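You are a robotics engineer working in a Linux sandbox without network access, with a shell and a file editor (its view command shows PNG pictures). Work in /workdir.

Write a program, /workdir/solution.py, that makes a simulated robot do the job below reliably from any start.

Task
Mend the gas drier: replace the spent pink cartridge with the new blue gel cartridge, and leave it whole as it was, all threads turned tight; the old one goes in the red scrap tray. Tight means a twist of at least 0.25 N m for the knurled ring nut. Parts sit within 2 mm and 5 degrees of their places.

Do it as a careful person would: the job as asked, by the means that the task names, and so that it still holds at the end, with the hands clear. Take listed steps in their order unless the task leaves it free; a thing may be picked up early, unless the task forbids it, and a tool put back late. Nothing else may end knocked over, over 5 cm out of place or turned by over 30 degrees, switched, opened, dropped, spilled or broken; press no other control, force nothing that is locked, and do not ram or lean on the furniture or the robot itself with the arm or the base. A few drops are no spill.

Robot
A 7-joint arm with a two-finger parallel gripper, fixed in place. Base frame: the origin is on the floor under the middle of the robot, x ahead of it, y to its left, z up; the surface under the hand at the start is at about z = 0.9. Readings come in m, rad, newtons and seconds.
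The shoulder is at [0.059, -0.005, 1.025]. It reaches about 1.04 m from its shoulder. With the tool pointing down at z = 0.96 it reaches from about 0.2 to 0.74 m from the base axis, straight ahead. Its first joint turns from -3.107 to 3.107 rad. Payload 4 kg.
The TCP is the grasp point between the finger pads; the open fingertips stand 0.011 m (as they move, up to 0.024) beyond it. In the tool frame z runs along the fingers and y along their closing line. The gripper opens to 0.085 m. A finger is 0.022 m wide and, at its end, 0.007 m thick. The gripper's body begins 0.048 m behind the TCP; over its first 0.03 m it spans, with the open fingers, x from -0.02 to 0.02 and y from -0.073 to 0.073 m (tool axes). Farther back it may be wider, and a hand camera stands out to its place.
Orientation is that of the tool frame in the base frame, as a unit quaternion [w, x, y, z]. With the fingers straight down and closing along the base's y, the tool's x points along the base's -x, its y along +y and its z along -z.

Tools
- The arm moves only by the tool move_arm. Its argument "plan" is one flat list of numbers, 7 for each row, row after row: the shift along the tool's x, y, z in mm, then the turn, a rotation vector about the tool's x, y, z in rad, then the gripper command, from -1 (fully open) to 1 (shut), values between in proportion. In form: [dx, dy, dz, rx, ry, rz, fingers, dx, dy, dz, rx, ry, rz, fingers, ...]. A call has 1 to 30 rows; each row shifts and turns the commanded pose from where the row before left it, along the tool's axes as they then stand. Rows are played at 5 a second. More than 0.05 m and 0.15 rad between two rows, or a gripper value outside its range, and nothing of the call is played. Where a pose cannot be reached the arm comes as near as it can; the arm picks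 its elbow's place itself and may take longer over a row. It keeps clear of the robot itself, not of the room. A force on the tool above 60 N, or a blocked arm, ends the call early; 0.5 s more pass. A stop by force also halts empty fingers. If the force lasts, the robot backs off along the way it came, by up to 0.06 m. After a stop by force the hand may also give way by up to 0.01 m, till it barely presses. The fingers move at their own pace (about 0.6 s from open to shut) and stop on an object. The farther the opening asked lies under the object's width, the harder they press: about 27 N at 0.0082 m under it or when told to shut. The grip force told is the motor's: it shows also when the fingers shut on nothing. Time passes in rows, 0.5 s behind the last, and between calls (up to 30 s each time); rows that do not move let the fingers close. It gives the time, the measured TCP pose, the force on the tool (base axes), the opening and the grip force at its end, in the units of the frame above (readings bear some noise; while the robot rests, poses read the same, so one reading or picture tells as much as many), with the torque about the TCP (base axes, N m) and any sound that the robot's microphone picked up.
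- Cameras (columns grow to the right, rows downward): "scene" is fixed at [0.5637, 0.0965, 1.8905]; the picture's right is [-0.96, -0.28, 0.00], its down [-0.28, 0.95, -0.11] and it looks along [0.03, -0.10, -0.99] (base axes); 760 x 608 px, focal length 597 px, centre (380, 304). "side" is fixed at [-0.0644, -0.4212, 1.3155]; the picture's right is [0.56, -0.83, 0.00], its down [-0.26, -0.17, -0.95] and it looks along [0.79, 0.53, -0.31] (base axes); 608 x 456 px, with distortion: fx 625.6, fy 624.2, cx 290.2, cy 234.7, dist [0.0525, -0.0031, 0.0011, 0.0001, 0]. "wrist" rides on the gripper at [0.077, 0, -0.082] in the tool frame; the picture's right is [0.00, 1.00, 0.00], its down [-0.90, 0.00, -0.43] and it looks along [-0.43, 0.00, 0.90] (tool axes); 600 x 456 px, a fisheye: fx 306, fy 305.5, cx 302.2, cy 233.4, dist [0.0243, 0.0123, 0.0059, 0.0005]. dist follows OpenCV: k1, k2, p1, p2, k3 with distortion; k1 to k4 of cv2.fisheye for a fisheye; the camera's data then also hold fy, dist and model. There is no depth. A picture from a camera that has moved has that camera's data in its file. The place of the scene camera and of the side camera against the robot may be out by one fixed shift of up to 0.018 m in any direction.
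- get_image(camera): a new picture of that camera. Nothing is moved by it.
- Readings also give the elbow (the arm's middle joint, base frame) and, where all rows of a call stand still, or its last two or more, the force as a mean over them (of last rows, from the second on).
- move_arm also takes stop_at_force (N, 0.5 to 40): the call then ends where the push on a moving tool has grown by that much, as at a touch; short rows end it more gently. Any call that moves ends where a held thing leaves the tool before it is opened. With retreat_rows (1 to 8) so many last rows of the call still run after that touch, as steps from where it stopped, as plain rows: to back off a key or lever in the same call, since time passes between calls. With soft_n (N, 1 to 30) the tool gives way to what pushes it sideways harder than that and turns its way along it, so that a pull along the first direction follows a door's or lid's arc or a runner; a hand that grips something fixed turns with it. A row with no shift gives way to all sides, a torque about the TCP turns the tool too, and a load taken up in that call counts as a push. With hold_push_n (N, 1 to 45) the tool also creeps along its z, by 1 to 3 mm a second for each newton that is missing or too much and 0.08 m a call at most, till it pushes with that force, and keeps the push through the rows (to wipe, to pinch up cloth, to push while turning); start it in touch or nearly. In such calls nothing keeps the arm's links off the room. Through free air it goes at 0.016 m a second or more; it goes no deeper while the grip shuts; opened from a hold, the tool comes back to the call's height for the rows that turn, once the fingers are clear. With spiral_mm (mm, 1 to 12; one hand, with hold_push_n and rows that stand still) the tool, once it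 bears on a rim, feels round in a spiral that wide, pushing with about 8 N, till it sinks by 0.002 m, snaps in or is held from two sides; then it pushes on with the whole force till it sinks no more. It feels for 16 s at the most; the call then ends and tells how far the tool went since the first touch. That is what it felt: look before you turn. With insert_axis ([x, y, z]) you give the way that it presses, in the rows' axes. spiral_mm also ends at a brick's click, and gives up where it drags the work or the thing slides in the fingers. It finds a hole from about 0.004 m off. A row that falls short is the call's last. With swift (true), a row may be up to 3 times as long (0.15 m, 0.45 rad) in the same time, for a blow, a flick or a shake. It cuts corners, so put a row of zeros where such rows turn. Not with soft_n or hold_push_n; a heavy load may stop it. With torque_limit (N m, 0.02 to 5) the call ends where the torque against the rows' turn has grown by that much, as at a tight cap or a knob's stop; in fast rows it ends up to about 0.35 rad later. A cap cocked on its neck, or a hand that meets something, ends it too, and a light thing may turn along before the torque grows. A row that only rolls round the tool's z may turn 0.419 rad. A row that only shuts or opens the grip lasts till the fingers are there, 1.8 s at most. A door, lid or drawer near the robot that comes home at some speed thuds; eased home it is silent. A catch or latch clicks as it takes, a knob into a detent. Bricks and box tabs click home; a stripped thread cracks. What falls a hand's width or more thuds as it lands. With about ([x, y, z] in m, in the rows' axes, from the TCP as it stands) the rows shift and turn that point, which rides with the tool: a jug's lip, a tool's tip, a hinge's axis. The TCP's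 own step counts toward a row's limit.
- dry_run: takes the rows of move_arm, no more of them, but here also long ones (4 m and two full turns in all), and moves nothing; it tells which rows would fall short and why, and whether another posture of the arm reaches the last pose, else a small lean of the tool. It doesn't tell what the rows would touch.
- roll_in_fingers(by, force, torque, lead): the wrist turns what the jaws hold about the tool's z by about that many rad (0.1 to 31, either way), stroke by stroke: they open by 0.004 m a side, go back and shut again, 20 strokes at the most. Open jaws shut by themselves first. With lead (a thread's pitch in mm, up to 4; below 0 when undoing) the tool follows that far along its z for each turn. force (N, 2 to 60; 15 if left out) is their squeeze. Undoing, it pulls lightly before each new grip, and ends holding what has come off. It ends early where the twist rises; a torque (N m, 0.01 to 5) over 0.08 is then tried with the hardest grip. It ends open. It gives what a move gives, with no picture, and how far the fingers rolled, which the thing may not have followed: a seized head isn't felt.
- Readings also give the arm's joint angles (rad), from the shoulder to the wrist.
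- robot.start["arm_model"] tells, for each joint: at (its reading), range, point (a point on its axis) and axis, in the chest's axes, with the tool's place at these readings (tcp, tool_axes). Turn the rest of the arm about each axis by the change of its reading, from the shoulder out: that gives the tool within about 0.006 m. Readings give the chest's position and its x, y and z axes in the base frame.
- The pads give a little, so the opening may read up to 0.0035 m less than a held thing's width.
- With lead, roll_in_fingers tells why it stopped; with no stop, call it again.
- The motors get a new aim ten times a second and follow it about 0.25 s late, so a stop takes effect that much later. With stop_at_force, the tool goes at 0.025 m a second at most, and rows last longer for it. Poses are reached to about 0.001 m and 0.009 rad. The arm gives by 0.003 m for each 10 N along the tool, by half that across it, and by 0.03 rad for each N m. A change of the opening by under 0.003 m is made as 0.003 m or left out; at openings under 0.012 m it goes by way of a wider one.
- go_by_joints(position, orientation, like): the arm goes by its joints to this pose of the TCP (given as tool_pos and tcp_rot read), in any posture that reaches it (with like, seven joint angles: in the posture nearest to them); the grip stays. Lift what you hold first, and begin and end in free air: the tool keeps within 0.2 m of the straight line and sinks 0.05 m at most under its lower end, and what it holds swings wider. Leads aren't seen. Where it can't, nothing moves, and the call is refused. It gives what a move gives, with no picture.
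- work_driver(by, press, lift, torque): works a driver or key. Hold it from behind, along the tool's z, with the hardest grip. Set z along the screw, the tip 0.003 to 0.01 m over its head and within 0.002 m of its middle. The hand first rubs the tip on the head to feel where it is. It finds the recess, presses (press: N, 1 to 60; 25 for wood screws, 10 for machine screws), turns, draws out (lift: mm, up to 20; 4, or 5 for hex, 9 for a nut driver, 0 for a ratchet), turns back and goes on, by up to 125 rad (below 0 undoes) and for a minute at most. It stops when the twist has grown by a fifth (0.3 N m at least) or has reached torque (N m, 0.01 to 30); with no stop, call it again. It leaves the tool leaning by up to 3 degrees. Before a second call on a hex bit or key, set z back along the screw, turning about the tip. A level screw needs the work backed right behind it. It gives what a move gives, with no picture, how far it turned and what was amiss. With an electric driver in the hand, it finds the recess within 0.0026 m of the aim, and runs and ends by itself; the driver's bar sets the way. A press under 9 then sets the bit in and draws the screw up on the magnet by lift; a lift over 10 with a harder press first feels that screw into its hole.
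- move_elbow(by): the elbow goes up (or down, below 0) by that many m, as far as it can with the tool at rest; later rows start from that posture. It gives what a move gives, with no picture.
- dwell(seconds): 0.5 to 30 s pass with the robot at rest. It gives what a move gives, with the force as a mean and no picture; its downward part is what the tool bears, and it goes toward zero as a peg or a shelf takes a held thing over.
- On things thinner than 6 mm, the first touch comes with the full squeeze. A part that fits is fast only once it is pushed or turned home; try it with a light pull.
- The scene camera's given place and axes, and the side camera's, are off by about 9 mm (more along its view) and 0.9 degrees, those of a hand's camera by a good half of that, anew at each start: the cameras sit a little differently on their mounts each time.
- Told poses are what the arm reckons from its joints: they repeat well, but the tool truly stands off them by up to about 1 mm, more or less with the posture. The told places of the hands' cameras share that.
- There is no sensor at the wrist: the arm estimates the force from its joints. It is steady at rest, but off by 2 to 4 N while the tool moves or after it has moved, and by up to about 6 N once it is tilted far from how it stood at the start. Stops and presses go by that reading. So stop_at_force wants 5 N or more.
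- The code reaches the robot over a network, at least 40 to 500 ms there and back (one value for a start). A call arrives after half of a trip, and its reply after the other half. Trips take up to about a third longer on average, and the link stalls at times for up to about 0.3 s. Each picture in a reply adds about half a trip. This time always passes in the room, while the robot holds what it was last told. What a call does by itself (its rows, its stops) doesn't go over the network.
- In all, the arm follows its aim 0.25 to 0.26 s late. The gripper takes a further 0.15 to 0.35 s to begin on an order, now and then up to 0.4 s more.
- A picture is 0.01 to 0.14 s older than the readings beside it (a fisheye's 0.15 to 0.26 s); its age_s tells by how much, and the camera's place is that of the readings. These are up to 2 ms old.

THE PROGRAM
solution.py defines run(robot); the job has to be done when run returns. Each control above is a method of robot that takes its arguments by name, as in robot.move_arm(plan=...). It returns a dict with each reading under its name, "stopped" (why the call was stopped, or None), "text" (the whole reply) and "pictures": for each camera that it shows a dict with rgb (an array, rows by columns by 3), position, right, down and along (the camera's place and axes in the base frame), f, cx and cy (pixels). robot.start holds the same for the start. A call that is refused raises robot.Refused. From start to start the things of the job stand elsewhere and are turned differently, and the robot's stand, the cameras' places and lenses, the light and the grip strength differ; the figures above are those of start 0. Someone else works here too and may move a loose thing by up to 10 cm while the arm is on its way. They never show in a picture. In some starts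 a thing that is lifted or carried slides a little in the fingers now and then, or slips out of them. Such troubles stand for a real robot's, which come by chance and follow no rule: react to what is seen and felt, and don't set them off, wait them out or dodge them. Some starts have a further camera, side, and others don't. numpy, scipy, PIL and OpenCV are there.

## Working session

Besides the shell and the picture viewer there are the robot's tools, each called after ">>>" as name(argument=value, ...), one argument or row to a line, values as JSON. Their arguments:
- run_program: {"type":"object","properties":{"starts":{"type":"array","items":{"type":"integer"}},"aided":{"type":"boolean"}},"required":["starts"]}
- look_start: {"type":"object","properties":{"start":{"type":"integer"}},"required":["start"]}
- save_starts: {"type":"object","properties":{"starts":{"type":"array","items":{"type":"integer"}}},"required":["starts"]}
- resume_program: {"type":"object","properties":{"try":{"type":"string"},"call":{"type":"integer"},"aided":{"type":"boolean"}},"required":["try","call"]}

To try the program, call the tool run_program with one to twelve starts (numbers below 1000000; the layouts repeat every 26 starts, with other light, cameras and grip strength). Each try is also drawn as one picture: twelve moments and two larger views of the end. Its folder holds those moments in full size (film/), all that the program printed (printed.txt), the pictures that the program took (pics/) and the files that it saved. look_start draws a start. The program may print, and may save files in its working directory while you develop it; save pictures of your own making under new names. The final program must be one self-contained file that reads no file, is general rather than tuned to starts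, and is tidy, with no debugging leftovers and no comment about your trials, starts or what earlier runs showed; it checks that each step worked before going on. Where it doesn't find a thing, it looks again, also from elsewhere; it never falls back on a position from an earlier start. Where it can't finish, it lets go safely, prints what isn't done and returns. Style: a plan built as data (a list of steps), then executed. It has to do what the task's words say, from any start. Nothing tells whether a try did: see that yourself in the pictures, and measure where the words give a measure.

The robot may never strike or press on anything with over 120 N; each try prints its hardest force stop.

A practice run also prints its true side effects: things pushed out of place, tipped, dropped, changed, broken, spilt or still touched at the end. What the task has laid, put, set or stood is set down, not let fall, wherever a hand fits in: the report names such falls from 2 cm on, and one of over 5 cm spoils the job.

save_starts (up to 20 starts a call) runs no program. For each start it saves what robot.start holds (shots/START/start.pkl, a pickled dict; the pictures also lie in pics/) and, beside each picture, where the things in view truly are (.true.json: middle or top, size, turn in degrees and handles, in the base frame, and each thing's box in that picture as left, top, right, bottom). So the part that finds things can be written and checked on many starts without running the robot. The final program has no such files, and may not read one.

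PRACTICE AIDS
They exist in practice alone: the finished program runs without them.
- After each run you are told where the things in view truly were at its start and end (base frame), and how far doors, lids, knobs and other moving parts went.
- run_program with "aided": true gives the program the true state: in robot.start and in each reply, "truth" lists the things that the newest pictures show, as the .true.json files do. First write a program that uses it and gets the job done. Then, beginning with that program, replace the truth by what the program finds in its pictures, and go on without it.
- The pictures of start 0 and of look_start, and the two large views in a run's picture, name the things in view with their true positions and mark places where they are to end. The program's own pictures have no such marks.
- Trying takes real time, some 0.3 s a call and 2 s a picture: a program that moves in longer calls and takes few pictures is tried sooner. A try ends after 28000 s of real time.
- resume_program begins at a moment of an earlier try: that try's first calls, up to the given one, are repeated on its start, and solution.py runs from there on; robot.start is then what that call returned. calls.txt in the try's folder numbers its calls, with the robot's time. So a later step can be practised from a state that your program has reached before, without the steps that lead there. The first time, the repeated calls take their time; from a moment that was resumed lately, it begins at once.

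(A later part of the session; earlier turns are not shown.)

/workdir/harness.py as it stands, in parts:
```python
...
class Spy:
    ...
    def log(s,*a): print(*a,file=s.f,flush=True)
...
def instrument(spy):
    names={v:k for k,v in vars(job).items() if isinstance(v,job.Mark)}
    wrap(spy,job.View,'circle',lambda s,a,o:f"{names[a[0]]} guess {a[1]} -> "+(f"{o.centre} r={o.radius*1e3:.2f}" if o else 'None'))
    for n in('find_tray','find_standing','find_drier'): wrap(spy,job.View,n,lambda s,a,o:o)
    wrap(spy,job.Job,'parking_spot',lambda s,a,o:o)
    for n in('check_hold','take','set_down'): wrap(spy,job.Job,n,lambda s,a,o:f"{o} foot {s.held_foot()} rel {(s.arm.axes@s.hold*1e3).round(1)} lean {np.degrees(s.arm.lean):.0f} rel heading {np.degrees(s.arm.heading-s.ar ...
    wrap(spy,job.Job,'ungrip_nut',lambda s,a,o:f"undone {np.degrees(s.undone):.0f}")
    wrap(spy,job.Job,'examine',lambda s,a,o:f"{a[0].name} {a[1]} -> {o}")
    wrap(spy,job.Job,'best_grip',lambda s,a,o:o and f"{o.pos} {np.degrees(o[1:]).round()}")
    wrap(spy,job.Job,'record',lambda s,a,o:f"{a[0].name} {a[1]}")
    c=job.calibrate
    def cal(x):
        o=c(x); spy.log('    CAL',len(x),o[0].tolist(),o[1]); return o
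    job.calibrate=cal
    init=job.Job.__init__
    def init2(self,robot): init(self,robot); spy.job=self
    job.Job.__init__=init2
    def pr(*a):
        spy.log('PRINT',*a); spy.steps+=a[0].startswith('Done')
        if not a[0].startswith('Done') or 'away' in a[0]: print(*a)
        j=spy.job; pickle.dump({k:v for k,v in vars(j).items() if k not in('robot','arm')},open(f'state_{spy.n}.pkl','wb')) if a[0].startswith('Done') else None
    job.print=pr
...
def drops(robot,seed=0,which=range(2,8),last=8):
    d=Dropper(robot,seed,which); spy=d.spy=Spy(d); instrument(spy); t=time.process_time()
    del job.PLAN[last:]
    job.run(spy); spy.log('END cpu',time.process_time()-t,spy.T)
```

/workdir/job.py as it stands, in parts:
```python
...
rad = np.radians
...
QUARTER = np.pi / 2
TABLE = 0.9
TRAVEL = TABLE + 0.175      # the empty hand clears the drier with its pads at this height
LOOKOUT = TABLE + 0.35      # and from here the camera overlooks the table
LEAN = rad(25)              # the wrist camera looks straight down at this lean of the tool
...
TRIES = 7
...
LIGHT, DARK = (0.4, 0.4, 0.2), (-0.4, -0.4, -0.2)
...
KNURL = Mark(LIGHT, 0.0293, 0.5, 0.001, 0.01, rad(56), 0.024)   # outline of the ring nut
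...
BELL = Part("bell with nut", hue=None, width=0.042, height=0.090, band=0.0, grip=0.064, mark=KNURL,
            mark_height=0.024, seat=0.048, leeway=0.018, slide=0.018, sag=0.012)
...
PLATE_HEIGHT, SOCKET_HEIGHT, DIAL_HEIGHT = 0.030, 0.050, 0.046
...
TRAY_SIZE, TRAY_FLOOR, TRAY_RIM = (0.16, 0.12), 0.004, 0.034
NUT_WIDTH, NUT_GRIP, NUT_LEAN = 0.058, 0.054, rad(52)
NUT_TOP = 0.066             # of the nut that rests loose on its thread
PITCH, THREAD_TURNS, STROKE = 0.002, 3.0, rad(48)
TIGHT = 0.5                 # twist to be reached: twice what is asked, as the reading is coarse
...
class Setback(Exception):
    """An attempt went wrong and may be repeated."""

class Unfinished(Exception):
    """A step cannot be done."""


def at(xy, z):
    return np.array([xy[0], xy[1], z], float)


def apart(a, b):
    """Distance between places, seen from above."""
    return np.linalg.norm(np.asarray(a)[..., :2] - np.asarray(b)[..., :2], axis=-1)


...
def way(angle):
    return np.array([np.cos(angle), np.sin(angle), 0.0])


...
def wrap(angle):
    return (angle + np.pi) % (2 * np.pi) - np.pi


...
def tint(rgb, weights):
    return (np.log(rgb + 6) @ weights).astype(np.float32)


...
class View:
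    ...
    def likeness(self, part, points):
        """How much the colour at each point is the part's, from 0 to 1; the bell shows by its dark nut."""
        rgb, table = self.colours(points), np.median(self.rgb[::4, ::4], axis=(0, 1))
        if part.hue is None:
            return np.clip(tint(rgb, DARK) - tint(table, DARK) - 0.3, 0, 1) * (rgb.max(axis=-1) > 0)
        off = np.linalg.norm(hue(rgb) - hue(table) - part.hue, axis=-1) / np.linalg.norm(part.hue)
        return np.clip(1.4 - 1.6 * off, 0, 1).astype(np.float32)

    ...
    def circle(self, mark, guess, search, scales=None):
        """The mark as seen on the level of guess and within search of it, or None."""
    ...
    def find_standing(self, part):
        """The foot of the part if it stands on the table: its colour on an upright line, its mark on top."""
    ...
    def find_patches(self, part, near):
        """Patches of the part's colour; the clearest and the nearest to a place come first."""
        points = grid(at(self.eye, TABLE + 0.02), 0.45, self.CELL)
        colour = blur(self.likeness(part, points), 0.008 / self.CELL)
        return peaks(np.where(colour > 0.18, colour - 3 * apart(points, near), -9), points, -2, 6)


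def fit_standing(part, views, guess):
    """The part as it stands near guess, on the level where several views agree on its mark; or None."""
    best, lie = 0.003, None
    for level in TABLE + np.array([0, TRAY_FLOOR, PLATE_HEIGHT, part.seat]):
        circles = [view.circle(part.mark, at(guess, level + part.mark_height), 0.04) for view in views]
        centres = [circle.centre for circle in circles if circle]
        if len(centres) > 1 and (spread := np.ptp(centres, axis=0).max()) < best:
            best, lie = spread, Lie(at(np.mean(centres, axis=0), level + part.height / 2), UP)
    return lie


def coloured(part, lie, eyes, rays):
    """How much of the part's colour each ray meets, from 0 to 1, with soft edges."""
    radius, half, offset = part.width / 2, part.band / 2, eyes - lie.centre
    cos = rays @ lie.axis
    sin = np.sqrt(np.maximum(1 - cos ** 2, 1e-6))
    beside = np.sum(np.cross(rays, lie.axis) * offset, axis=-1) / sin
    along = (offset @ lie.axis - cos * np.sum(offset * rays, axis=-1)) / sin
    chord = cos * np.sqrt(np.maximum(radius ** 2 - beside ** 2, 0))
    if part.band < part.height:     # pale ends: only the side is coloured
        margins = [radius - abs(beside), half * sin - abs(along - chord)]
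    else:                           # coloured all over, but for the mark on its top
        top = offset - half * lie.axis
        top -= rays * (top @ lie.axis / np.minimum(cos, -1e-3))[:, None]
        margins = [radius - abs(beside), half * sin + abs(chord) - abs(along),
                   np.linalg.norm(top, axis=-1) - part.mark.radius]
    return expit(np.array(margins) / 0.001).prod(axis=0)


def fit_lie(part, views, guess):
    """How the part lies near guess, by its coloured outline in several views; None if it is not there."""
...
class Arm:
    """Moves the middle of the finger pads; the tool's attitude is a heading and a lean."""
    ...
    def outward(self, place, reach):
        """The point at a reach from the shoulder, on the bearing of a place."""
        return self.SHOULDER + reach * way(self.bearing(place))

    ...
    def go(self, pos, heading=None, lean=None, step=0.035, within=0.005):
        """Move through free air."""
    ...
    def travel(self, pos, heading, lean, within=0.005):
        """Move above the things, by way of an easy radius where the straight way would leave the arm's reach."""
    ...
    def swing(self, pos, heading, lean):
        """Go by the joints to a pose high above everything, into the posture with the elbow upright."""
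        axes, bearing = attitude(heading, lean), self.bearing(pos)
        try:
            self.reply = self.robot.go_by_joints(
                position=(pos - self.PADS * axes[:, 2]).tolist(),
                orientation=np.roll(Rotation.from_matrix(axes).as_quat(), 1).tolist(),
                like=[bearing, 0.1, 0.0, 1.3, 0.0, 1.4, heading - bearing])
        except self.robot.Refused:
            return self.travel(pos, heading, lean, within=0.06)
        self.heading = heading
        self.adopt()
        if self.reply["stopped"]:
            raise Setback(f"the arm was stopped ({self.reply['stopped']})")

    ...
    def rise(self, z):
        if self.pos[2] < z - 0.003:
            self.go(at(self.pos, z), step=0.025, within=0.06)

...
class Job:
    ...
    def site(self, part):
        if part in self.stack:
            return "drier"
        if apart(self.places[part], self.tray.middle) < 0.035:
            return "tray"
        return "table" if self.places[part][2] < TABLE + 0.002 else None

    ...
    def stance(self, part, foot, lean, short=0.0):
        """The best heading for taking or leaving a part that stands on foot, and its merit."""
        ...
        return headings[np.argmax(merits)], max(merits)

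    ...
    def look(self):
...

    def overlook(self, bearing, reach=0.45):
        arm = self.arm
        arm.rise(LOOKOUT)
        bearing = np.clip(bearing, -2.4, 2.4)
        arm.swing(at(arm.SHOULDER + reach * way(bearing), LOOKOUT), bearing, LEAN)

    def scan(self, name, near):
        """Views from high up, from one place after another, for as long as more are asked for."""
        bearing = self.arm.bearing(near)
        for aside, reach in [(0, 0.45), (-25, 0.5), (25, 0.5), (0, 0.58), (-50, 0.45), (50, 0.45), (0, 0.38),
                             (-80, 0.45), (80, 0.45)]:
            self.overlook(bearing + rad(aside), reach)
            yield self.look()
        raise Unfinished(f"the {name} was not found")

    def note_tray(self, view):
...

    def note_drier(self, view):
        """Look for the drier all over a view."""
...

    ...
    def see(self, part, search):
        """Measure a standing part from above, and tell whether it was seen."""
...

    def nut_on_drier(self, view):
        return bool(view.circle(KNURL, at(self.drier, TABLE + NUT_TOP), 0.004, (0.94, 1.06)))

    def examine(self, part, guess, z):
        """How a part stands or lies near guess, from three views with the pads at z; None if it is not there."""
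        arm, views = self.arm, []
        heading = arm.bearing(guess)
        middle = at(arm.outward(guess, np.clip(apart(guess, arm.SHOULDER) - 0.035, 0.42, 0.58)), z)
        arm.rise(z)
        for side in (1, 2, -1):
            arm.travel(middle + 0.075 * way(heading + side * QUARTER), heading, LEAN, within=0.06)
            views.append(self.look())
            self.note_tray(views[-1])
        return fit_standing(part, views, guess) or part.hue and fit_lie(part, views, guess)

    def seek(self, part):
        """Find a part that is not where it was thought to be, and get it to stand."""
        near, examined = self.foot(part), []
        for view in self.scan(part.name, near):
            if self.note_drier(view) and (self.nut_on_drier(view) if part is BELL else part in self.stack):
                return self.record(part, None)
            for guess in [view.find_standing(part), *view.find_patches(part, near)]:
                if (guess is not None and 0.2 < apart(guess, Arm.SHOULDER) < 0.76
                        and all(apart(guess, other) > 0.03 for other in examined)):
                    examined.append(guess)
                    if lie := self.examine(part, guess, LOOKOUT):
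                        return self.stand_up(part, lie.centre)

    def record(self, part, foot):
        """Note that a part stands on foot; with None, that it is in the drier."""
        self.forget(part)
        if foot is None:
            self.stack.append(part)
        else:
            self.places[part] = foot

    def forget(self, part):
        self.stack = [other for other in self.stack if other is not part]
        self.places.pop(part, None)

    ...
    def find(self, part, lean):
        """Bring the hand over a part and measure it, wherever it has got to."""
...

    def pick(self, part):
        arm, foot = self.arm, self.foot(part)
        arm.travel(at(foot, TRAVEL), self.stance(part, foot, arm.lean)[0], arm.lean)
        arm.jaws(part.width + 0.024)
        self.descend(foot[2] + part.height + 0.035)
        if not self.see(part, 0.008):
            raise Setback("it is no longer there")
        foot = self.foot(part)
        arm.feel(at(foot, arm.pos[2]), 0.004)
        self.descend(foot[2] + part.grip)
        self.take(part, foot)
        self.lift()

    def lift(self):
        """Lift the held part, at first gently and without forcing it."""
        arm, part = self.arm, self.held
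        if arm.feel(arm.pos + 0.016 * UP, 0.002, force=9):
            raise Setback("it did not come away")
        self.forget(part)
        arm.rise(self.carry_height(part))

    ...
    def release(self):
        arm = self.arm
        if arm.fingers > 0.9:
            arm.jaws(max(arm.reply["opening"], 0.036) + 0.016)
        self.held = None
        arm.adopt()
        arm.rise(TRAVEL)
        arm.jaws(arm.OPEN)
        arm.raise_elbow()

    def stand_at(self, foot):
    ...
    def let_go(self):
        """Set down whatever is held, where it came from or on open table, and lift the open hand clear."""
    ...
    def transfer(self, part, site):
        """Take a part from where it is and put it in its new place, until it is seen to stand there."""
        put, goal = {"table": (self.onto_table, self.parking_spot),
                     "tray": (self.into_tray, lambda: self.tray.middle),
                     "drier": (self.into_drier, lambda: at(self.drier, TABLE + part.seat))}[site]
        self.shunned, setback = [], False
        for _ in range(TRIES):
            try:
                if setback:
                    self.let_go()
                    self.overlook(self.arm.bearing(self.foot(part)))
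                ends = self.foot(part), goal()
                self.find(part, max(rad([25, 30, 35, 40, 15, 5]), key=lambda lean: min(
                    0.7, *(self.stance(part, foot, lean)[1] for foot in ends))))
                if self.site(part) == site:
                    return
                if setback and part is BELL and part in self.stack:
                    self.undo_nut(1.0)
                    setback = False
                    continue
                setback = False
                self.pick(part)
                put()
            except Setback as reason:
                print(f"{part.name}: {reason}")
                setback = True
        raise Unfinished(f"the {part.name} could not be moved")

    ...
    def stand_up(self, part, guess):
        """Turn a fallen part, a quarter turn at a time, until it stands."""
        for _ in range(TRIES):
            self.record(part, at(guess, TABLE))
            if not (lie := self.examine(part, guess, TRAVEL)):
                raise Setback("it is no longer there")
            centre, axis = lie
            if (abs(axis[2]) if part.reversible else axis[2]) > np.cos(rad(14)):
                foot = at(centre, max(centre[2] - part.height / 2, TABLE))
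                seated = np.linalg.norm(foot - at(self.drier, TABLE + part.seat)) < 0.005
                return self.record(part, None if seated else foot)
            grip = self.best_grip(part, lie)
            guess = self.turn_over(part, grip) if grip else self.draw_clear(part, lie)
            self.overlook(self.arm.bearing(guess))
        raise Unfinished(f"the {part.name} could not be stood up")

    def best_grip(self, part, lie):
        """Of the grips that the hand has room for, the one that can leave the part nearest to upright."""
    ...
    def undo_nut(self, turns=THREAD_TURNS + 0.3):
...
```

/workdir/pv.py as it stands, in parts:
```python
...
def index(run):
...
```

```bash
cd /workdir && python3 - <<'E'
s=open('job.py').read()
def rep(a,b,n=1):
    global s
    assert s.count(a)==n,(a,s.count(a)); s=s.replace(a,b)
def between(a,b,new):
    global s
    i=s.index(a); j=s.index(b,i); s=s[:i]+new+s[j:]
rep('''        except self.robot.Refused:
            return self.travel(pos, heading, lean, within=0.06)
''','''        except self.robot.Refused as reason:
            raise Setback(f"the arm cannot get there ({reason})")
''')
rep('''        arm.rise(LOOKOUT)
        bearing = np.clip(bearing, -2.4, 2.4)
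''','''        arm.rise(TRAVEL)
        arm.go(at(arm.outward(arm.pos, min(apart(arm.pos, arm.SHOULDER), 0.45)), LOOKOUT), within=0.15)
        bearing = np.clip(bearing, -2.4, 2.4)
''')
between('''        for aside, reach in [(0, 0.45)''','''        raise Unfinished(f"the {name} was not found")''','''        for aside, reach in [(0, 0.45), (-25, 0.5), (25, 0.5), (0, 0.37), (0, 0.58), (-50, 0.45), (50, 0.45),
                             (-80, 0.45), (80, 0.45)]:
            try:
                self.overlook(bearing + rad(aside), reach)
            except Setback as reason:
                print(f"looking for the {name}: {reason}")
            yield self.look()
''')
rep('''            return np.clip(tint(rgb, DARK) - tint(table, DARK) - 0.3, 0, 1) * (rgb.max(axis=-1) > 0)
''','''            past_fingers = (points - self.eye) @ self.axes @ [0, -1, 0.19] > 0
            return np.clip(tint(rgb, DARK) - tint(table, DARK) - 0.3, 0, 1) * (past_fingers & (rgb.max(axis=-1) > 0))
''')
between('''def fit_standing(''','''def coloured(''','''def fit_standing(part, views, guess):
    """The foot of a part that stands near guess, on the level where several views agree on its mark; or None."""
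    best, foot = 0.003, None
    for level in TABLE + np.array([0, TRAY_FLOOR, PLATE_HEIGHT, NUT_SEAT if part is BELL else part.seat]):
        circles = [view.circle(part.mark, at(guess, level + part.mark_height), 0.04) for view in views]
        centres = [circle.centre for circle in circles if circle]
        if len(centres) > 1 and (spread := np.ptp(centres, axis=0).max()) < best:
            best, foot = spread, at(np.mean(centres, axis=0), level)
    return foot


''')
rep('''NUT_TOP = 0.066             # of the nut that rests loose on its thread
''','''NUT_SEAT = 0.042            # height of the nut that rests loose on its thread
''')
between('''    def nut_on_drier(''','''    def record(self''','''    def nut_on_drier(self, view):
        return bool(view.circle(KNURL, at(self.drier, TABLE + NUT_SEAT + BELL.mark_height), 0.012, (0.94, 1.06)))

    def look_round(self, place, z):
        """Three views from round a place, with the pads at z."""
        arm, views = self.arm, []
        heading = arm.bearing(place)
        middle = at(arm.outward(place, np.clip(apart(place, arm.SHOULDER) - 0.045, 0.35, 0.58)), z)
        arm.rise(TRAVEL)
        for ahead, aside in [(0, 0.075), (-0.06, 0), (0, -0.075)]:
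            arm.travel(middle + ahead * way(heading) + aside * way(heading + QUARTER), heading, LEAN, within=0.1)
            views.append(self.look())
            self.note_tray(views[-1])
        return views

    def seek(self, part):
        """Find a part that is not where it was thought to be, and get it to stand."""
        near, examined = self.foot(part), []
        for view in self.scan(part.name, near):
            if self.note_drier(view) and (self.nut_on_drier(view) if part is BELL else part in self.stack):
                return self.record(part, self.drier)
            for guess in [view.find_standing(part), *view.find_patches(part, near)]:
                if (guess is not None and 0.2 < apart(guess, Arm.SHOULDER) < 0.76
                        and all(apart(guess, other) > 0.03 for other in examined)):
                    examined.append(guess)
                    views = self.look_round(guess, LOOKOUT)
                    if (foot := fit_standing(part, views, guess)) is not None:
                        return self.record(part, foot)
                    if part.hue and (lie := fit_lie(part, views, guess)):
                        return self.stand_up(part, lie.centre)

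''')
between('''    def record(self''','''    def forget(''','''    def record(self, part, foot):
        """Note that a part stands on foot, which may be in the drier."""
        self.forget(part)
        if foot[2] > TABLE + PLATE_HEIGHT / 2 and apart(foot, self.drier) < 0.012:
            self.stack.append(part)
        else:
            self.places[part] = foot

''')
rep('''                self.record(part, None)
                return self.release()''','''                self.record(part, seat)
                return self.release()''')
between('''            self.record(part, at(guess, TABLE))
''','''            grip = self.best_grip(part, lie)''','''            self.record(part, at(guess, TABLE))
            views = self.look_round(guess, TRAVEL)
            if (foot := fit_standing(part, views, guess)) is not None:
                return self.record(part, foot)
            if not (lie := fit_lie(part, views, guess)):
                raise Setback("it is no longer there")
            if (abs(lie.axis[2]) if part.reversible else lie.axis[2]) > np.cos(rad(14)):
                return self.record(part, at(lie.centre, max(lie.centre[2] - part.height / 2, TABLE)))
''')
rep('''    def pick(self, part):
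''','''    def pick(self, part, wary):
        """Take a part that has been found. If wary, it has to be seen once more on the way down."""
''')
rep('''        if not self.see(part, 0.008):
''','''        if not self.see(part, 0.008) and wary:
''')
rep('''            raise Setback("it did not come away")''','''            raise Stuck("it did not come away")''')
rep('''class Unfinished(Exception):''','''class Stuck(Setback):
    """A part resists being lifted."""


class Unfinished(Exception):''')
between('''        self.shunned, setback = [], False
''','''        raise Unfinished(f"the {part.name} could not be moved")''','''        self.shunned, setback, stuck = [], None, 0
        for attempt in range(TRIES):
            try:
                if setback:
                    self.let_go()
                    self.overlook(self.arm.bearing(self.foot(part)))
                if part is BELL and stuck == 2:
                    self.undo_nut(0.5)
                    stuck = 0
                ends = self.foot(part), goal()
                self.find(part, max(rad([25, 30, 35, 40, 15, 5]), key=lambda lean: min(
                    0.7, *(self.stance(part, foot, lean)[1] for foot in ends))))
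                if self.site(part) == site and not setback:
                    return
                self.pick(part, wary=attempt == 0)
                put()
                setback = None
            except Setback as reason:
                print(f"{part.name}: {reason}")
                setback, stuck = reason, stuck + isinstance(reason, Stuck)
''')
open('job.py','w').write(s)
h=open('harness.py').read()
h=h.replace('''    wrap(spy,job.Job,'examine',lambda s,a,o:f"{a[0].name} {a[1]} -> {o}")
''','''    for n in('fit_lie','fit_standing'):
        def g(part,views,guess,f=getattr(job,n),n=n):
            o=f(part,views,guess); spy.log('    examine',n,part.name,guess,'->',o); return o
        setattr(job,n,g)
''')
open('harness.py','w').write(h)
E
python3 -c "import job"; grep -n "NUT_TOP" job.py; cat > solution.py <<'E'
import sys; sys.path.insert(0,'/workdir')
import harness
def run(robot): harness.drops(robot,1,range(2,8),8)
E
```

```text
(no output)
```

>>> run_program(
  starts=[12,13,20,22,23,9],
  aided=true,
)

```text
start 12: the program ran to its end; ended at 1207 s after 557 calls; force stops 0; side effects: none; picture: runs/026_start12/film.png
truly, at the start (base frame, m): gas drier base middle [0.503, -0.378, 0.926], turned -161.0 degrees; blue gel cartridge middle [0.381, -0.56, 0.942], turned 58.0 degrees; dust cap middle [0.484, -0.384, 1.02], turned -161.0 degrees; guard bell middle [0.484, -0.384, 0.993], turned -161.0 degrees; knurled ring nut middle [0.484, -0.384, 0.948], turned -161.0 degrees; spent pink cartridge middle [0.484, -0.384, 0.978], turned -161.0 degrees; scrap top [0.674, -0.205, 0.904], turned -108.0 degrees
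truly, at the end (base frame, m): gas drier base middle [0.503, -0.378, 0.926], turned -161.0 degrees; blue gel cartridge middle [0.484, -0.384, 0.978], turned 95.0 degrees; dust cap middle [0.484, -0.385, 1.02], turned -52.0 degrees; guard bell middle [0.484, -0.385, 0.993], turned 173.0 degrees; knurled ring nut middle [0.484, -0.384, 0.954], turned -76.0 degrees; spent pink cartridge middle [0.667, -0.201, 0.946], turned -148.0 degrees; scrap top [0.674, -0.205, 0.904], turned -108.0 degrees; red scrap tray middle [0.674, -0.205, 0.917], turned -108.0 degrees; leaflet middle [0.766, -0.681, 1.033], turned -119.0 degrees
bell with nut: it slipped out of the fingers
bell with nut: it did not come away
dust cap: it slipped out of the fingers
spent cartridge: it slipped out of the fingers
new cartridge: it slipped out of the fingers
dust cap: it slipped out of the fingers
bell with nut: it slipped out of the fingers

start 13: the program ran to its end; ended at 645 s after 338 calls; force stops 0; side effects: none; picture: runs/026_start13/film.png
truly, at the start (base frame, m): gas drier base middle [0.581, -0.145, 0.926], turned -92.0 degrees; blue gel cartridge middle [0.563, -0.341, 0.942], turned -126.0 degrees; dust cap middle [0.581, -0.165, 1.02], turned -92.0 degrees; guard bell middle [0.581, -0.165, 0.993], turned -92.0 degrees; knurled ring nut middle [0.581, -0.165, 0.948], turned -92.0 degrees; spent pink cartridge middle [0.581, -0.165, 0.978], turned -92.0 degrees; scrap top [0.546, 0.12, 0.904], turned -83.0 degrees; red scrap tray middle [0.546, 0.12, 0.917], turned -83.0 degrees
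truly, at the end (base frame, m): gas drier base middle [0.582, -0.145, 0.926], turned -91.0 degrees; blue gel cartridge middle [0.563, -0.341, 0.942], turned -126.0 degrees; dust cap middle [0.581, -0.165, 1.02], turned -92.0 degrees; guard bell middle [0.433, -0.196, 0.945], turned 145.0 degrees; knurled ring nut middle [0.433, -0.195, 0.912], turned -41.0 degrees; spent pink cartridge middle [0.581, -0.165, 0.978], turned -92.0 degrees; scrap top [0.546, 0.12, 0.904], turned -83.0 degrees; red scrap tray middle [0.546, 0.12, 0.917], turned -83.0 degrees
bell with nut: the arm was stopped (stopped in row 4: the held thing left the tool; the commanded pose is now the measured one)
bell with nut: it did not come away
bell with nut: it did not come away
bell with nut: it slipped out of the fingers
bell with nut: it did not come away
bell with nut: it did not come away
Stopped: the bell with nut could not be moved. Not done: take off the bell and the nut; take off the dust cap; put the spent cartridge in the scrap tray; put the new cartridge in the drier; put the dust cap back; put the bell and the nut back

start 20: the program ran to its end; ended at 1354 s after 666 calls; force stops 0; side effects: none; picture: runs/026_start20/film.png
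truly, at the start (base frame, m): gas drier base middle [0.518, -0.158, 0.926], turned -136.0 degrees; blue gel cartridge middle [0.659, -0.338, 0.942], turned -13.0 degrees; dust cap middle [0.504, -0.172, 1.02], turned -136.0 degrees; guard bell middle [0.503, -0.172, 0.993], turned -136.0 degrees; knurled ring nut middle [0.503, -0.172, 0.948], turned -136.0 degrees; spent pink cartridge middle [0.503, -0.172, 0.978], turned -136.0 degrees; scrap top [0.649, 0.114, 0.904], turned -97.0 degrees
truly, at the end (base frame, m): gas drier base middle [0.518, -0.158, 0.926], turned -136.0 degrees; blue gel cartridge middle [0.503, -0.172, 0.978], turned -21.0 degrees; dust cap middle [0.467, -0.004, 0.918], turned 20.0 degrees; guard bell middle [0.409, -0.312, 0.945], turned 176.0 degrees; knurled ring nut middle [0.41, -0.312, 0.912], turned -53.0 degrees; spent pink cartridge middle [0.65, 0.112, 0.946], turned -54.0 degrees; scrap top [0.649, 0.114, 0.904], turned -97.0 degrees; red scrap tray middle [0.649, 0.114, 0.917], turned -97.0 degrees
bell with nut: it slipped out of the fingers
bell with nut: it did not come away
dust cap: it slipped out of the fingers
spent cartridge: it slipped out of the fingers
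new cartridge: it slipped out of the fingers
dust cap: it slipped out of the fingers
Stopped: the dust cap could not be stood up. Not done: put the dust cap back; put the bell and the nut back

start 22: the program ran to its end; ended at 1182 s after 596 calls; force stops 0; side effects: none; picture: runs/026_start22/film.png
truly, at the start (base frame, m): gas drier base middle [0.588, -0.056, 0.926], turned -92.0 degrees; blue gel cartridge middle [0.732, 0.077, 0.942], turned -40.0 degrees; dust cap middle [0.587, -0.076, 1.02], turned -92.0 degrees; guard bell middle [0.587, -0.076, 0.993], turned -92.0 degrees; knurled ring nut middle [0.587, -0.076, 0.948], turned -92.0 degrees; spent pink cartridge middle [0.587, -0.076, 0.978], turned -92.0 degrees; scrap top [0.601, 0.198, 0.904], turned -123.0 degrees; red scrap tray middle [0.601, 0.198, 0.917], turned -123.0 degrees
truly, at the end (base frame, m): gas drier base middle [0.588, -0.056, 0.926], turned -92.0 degrees; blue gel cartridge middle [0.853, 0.175, 0.915], turned 5.0 degrees; dust cap middle [0.471, 0.084, 0.909], turned -12.0 degrees; guard bell middle [0.449, -0.16, 0.945], turned -111.0 degrees; knurled ring nut middle [0.449, -0.159, 0.912], turned 20.0 degrees; spent pink cartridge middle [0.6, 0.199, 0.946], turned 133.0 degrees; red scrap tray middle [0.601, 0.198, 0.917], turned -122.0 degrees
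bell with nut: it slipped out of the fingers
dust cap: it slipped out of the fingers
spent cartridge: it slipped out of the fingers
new cartridge: it slipped out of the fingers
Stopped: the new cartridge could not be stood up. Not done: put the new cartridge in the drier; put the dust cap back; put the bell and the nut back

start 23: the program ran to its end; ended at 1986 s after 869 calls; force stops 0; side effects: gd spent was dropped, not set down; picture: runs/026_start23/film.png
truly, at the start (base frame, m): gas drier base middle [0.63, -0.024, 0.926], turned -119.0 degrees; blue gel cartridge middle [0.585, -0.194, 0.942], turned -82.0 degrees; dust cap middle [0.621, -0.042, 1.02], turned -119.0 degrees; guard bell middle [0.621, -0.042, 0.993], turned -119.0 degrees; knurled ring nut middle [0.621, -0.042, 0.948], turned -119.0 degrees; spent pink cartridge middle [0.621, -0.042, 0.978], turned -119.0 degrees; scrap top [0.693, 0.22, 0.904], turned -108.0 degrees; red scrap tray middle [0.693, 0.22, 0.917], turned -108.0 degrees
truly, at the end (base frame, m): gas drier base middle [0.625, -0.018, 0.926], turned -109.0 degrees; blue gel cartridge middle [0.619, -0.037, 0.978], turned -35.0 degrees; dust cap middle [0.619, -0.037, 1.02], turned -152.0 degrees; guard bell middle [0.619, -0.037, 0.993], turned 135.0 degrees; knurled ring nut middle [0.618, -0.037, 0.954], turned -90.0 degrees; spent pink cartridge middle [0.696, 0.221, 0.946], turned -72.0 degrees; scrap top [0.694, 0.22, 0.904], turned -108.0 degrees; red scrap tray middle [0.694, 0.22, 0.917], turned -108.0 degrees; leaflet middle [0.989, 0.002, 1.033], turned -72.0 degrees
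bell with nut: it slipped out of the fingers
bell with nut: it did not come away
bell with nut: it did not come away
bell with nut: it did not come away
bell with nut: it did not come away
dust cap: it slipped out of the fingers
spent cartridge: it slipped out of the fingers
spent cartridge: it found nothing to stand on
new cartridge: it slipped out of the fingers
new cartridge: it did not go home
dust cap: it slipped out of the fingers
dust cap: it has shifted in the fingers
dust cap: the fingers missed it
bell with nut: the arm was stopped (stopped in row 4: the held thing left the tool; the commanded pose is now the measured one)
bell with nut: it slipped out of the fingers

start 9: the program ran to its end; ended at 1259 s after 570 calls; force stops 0; side effects: none; picture: runs/026_start9/film.png
truly, at the start (base frame, m): gas drier base middle [0.534, -0.109, 0.926], turned -87.0 degrees; blue gel cartridge middle [0.567, -0.311, 0.942], turned 130.0 degrees; dust cap middle [0.535, -0.128, 1.02], turned -87.0 degrees; guard bell middle [0.535, -0.129, 0.993], turned -87.0 degrees; knurled ring nut middle [0.535, -0.129, 0.948], turned -87.0 degrees; spent pink cartridge middle [0.535, -0.128, 0.978], turned -87.0 degrees; scrap top [0.57, 0.136, 0.904], turned -65.0 degrees
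truly, at the end (base frame, m): gas drier base middle [0.534, -0.108, 0.926], turned -87.0 degrees; blue gel cartridge middle [0.535, -0.128, 0.978], turned 152.0 degrees; dust cap middle [0.535, -0.129, 1.02], turned -51.0 degrees; guard bell middle [0.535, -0.128, 0.993], turned -95.0 degrees; knurled ring nut middle [0.535, -0.128, 0.954], turned 18.0 degrees; spent pink cartridge middle [0.569, 0.136, 0.946], turned -75.0 degrees; scrap top [0.57, 0.136, 0.904], turned -65.0 degrees; red scrap tray middle [0.57, 0.136, 0.917], turned -65.0 degrees; leaflet middle [0.938, -0.253, 1.033], turned -103.0 degrees
bell with nut: it slipped out of the fingers
bell with nut: it did not come away
dust cap: it slipped out of the fingers
spent cartridge: it slipped out of the fingers
new cartridge: it slipped out of the fingers
dust cap: it slipped out of the fingers
bell with nut: it slipped out of the fingers
```

```bash
cd /workdir; python3 tl.py 026_start13 150 340 'DROP|PRINT|turn_hand|lift|take>jaws|let_go>lower' | cut -c1-175 | head -34; echo; python3 rc.py 026_start20 480 | grep -E "DROP|PRINT|OOR|best_grip|fit_lie|draw" | cut -c1-200 | head -16; echo;  python3 rc.py 026_start22 400 | grep -E "DROP|PRINT|OOR|best_grip|fit_lie|draw" | cut -c1-200 | head -12
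```

```text
156 pick>take>jaws z 1.0161 [0.8 -0.6 1.8] Tz 0.2 o 0.042   bell[.581 -.165 .993]y-92.0t0
157 pick>lift>feel z 1.0316 [0.7 -1.7 -2.8] Tz 0.05 o 0.042   bell[.581 -.165 1.009]y-92.0t0 nut[.582 -.165 .964]y48.0t0
158 lift>rise>go z 1.1024 [1.4 -1.4 -0.2] Tz -0.02 o 0.0312 STOP  bell[.581 -.165 .993]y-101.0t0 nut[.581 -.165 .954]y39.0t0
PRINT bell with nut: the arm was stopped (stopped in row 4: the held thing left the tool; the commanded pose is now the measured one)
177 pick>take>jaws z 1.0165 [1.3 -3.2 1.3] Tz 0.16 o 0.0412   
178 pick>lift>feel z 1.0225 [1.4 -2.1 0.1] Tz 0.09 o 0.0412 STOP  bell[.581 -.165 .999]y-101.0t0
PRINT bell with nut: it did not come away
179 let_go>lower>feel z 1.0164 [1.1 -1.8 2.0] Tz 0.19 o 0.0412 STOP  bell[.581 -.164 .993]y-101.0t0
194 pick>take>jaws z 1.0164 [0.3 -1.9 4.0] Tz 0.27 o 0.0412   bell[.581 -.164 .993]y-102.0t0
195 pick>lift>feel z 1.0227 [1.2 -1.6 0.6] Tz 0.31 o 0.0412 STOP  bell[.581 -.164 .999]y-102.0t0 nut[.581 -.164 .954]y39.0t0
PRINT bell with nut: it did not come away
196 let_go>lower>feel z 1.0164 [1.3 -1.1 2.4] Tz 0.26 o 0.0412 STOP  bell[.581 -.164 .993]y-102.0t0
210 work_nut>strokes>turn_hand z 0.9637 [2.1 -2.5 2.4] Tz 0.13 o 0.0576   nut[.581 -.164 .954]y88.0t0
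215 work_nut>strokes>turn_hand z 0.9632 [0.7 -1.5 0.0] Tz 0.21 o 0.058   nut[.581 -.164 .954]y135.0t0
220 work_nut>strokes>turn_hand z 0.9636 [1.8 -0.8 0.1] Tz 0.11 o 0.0584   nut[.581 -.165 .954]y-176.0t0
225 work_nut>strokes>turn_hand z 0.9637 [2.5 -2.6 2.5] Tz 0.05 o 0.058   nut[.581 -.164 .954]y-127.0t0
238 pick>take>jaws z 1.0161 [1.2 -2.0 0.9] Tz 0.32 o 0.042   
239 pick>lift>feel z 1.032 [0.6 -0.6 -1.4] Tz 0.23 o 0.042   bell[.582 -.165 1.009]y-101.0t0 nut[.582 -.165 .964]y-126.0t0
DROP bell with nut transfer>pick>lift>rise>go>play 3 of 9
240 lift>rise>go z 1.1603 [0.1 -1.9 -1.4] Tz 0.09 o 0.0   bell[.581 -.165 .993]y-100.0t0 nut[.581 -.165 .954]y-124.0t0
PRINT bell with nut: it slipped out of the fingers
261 pick>take>jaws z 1.0164 [0.8 -2.6 2.1] Tz 0.37 o 0.042   bell[.581 -.166 .993]y-100.0t0
262 pick>lift>feel z 1.0221 [1.2 -3.2 0.8] Tz 0.21 o 0.042 STOP  bell[.581 -.166 .999]y-100.0t0 nut[.581 -.165 .954]y-123.0t0
PRINT bell with nut: it did not come away
263 let_go>lower>feel z 1.0163 [1.2 -3.1 2.6] Tz 0.29 o 0.042 STOP  bell[.581 -.165 .993]y-100.0t0
278 pick>take>jaws z 1.0156 [1.5 -0.8 1.8] Tz 0.4 o 0.0412   
279 pick>lift>feel z 1.0219 [0.8 -1.0 -0.1] Tz 0.23 o 0.0412 STOP  bell[.582 -.166 .999]y-100.0t0 nut[.581 -.165 .954]y-122.0t0
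PRINT bell with nut: it did not come away
280 let_go>lower>feel z 1.0157 [1.1 -1.2 1.7] Tz 0.16 o 0.0412 STOP  bell[.581 -.165 .993]y-100.0t0
294 work_nut>strokes>turn_hand z 0.9635 [3.0 -0.8 0.2] Tz 0.04 o 0.0572   nut[.581 -.165 .954]y-73.0t0
299 work_nut>strokes>turn_hand z 0.9625 [2.2 -1.2 -0.1] Tz 0.04 o 0.058   nut[.581 -.165 .954]y-24.0t0
304 work_nut>strokes>turn_hand z 0.964 [1.2 -1.6 -0.1] Tz 0.33 o 0.058   nut[.581 -.165 .954]y25.0t0
309 work_nut>strokes>turn_hand z 0.9629 [3.8 -0.6 -0.1] Tz -0.09 o 0.0584   nut[.581 -.165 .954]y73.0t0
322 pick>take>jaws z 1.016 [0.0 -1.2 3.3] Tz 0.21 o 0.0412   

488 DROP dust cap into_drier>set_down 2 of 7 <[.436 -.149 1.059]y-121.0t0>
493 PRINT dust cap: it slipped out of the fingers <[.423 -.047 .909]y70.0t180>
510  examine fit_lie dust cap [ .426 -.050 .92 ] -> ([ .422 -.047 .906 ]) ([ .009 -.015  -.999]))
516  examine fit_lie dust cap [ .422 -.047 .906 ] -> ([ .423  -.047 .909]) ([-.008 -.019 -.999]))
516  best_grip [ .424 -.043 .925] [ 75. -30. 60. 90.]
538  examine fit_lie dust cap [.483 .001 .9 ] -> ([ .490 -.016 .917]) ([ .335 -.941 .037]))
538  best_grip [ .490 -.016 .922] [-70. 60. 60. 90.]
560  examine fit_lie dust cap [.483 .001 .9 ] -> ([.484  .001 .917]) ([ .349 -.936 .031]))
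560  best_grip [.484 .001 .922 ] [-70. 60. 60. 90.]
582  examine fit_lie dust cap [.483 .001 .9 ] -> ([ .476 -.002 .917]) ([ .359 -.932 .022]))
582  best_grip [ .476 -.002 .922] [-69. 60. 60. 90.]
604  examine fit_lie dust cap [.483 .001 .9 ] -> ([.483 .001 .916]) ([ .347 -.937 .025]))
604  best_grip [.483 .001 .921] [-70. 60. 60. 90.]
625  examine fit_lie dust cap [.483 .001 .9 ] -> ([ .520 -.047  .912]) ([ .020 .012 -.999]))
625  best_grip [ .518 -.043 .928] [120. -30. 60. 90.]
648  examine fit_lie dust cap [.483 .001 .9 ] -> ([ .491 -.018 .917]) ([ .351 -.935 .034]))

405  examine fit_lie spent cartridge [.588 .171 .921] -> ([.584 .164 .921]) ([-.829 .558 .000]))
405  best_grip [.554 .184 .931] [146. -30. 60. .]
451 PRINT Done: put the spent cartridge in the scrap tray <[.6 .199 .946]y133.0t180>
462 DROP new cartridge pick>lift>rise 7 of 8 <[.732 .076 .958]y-40.0t0>
465 PRINT new cartridge: it slipped out of the fingers <[.714 .149 .915]y14.0t90>
481  examine fit_lie new cartridge [.711 .143 .92 ] -> ([.714 .148 .914]) ([-.240 .970 -.008]))
487  examine fit_lie new cartridge [.714 .148 .914] -> ([.714 .148 .915]) ([-.241 .970 -.005]))
487  best_grip None
490 490 t=966.3 find>seek>stand_up>draw_clear>lower>feel 30 [.706 .154 .956] F [1.4 .1 -.9] Tz -.11 o .0 23.7 stopped in row 29: the force on the tool changed by as much as was asked; the comma <[.715
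491 491 t=969.3 find>seek>stand_up>draw_clear>feel 12 [.739 .163 .954] F [-.2 -.7 -1.3] Tz .02 o .0 24.4 J | blue[.731 .153 .915]y14.0t90 <[.731 .153 .915]y14.0t90>
503  examine fit_lie new cartridge [.733 .153 .915] -> ([.731 .151 .913]) ([-.244 .969 -.000]))
503  best_grip None
```

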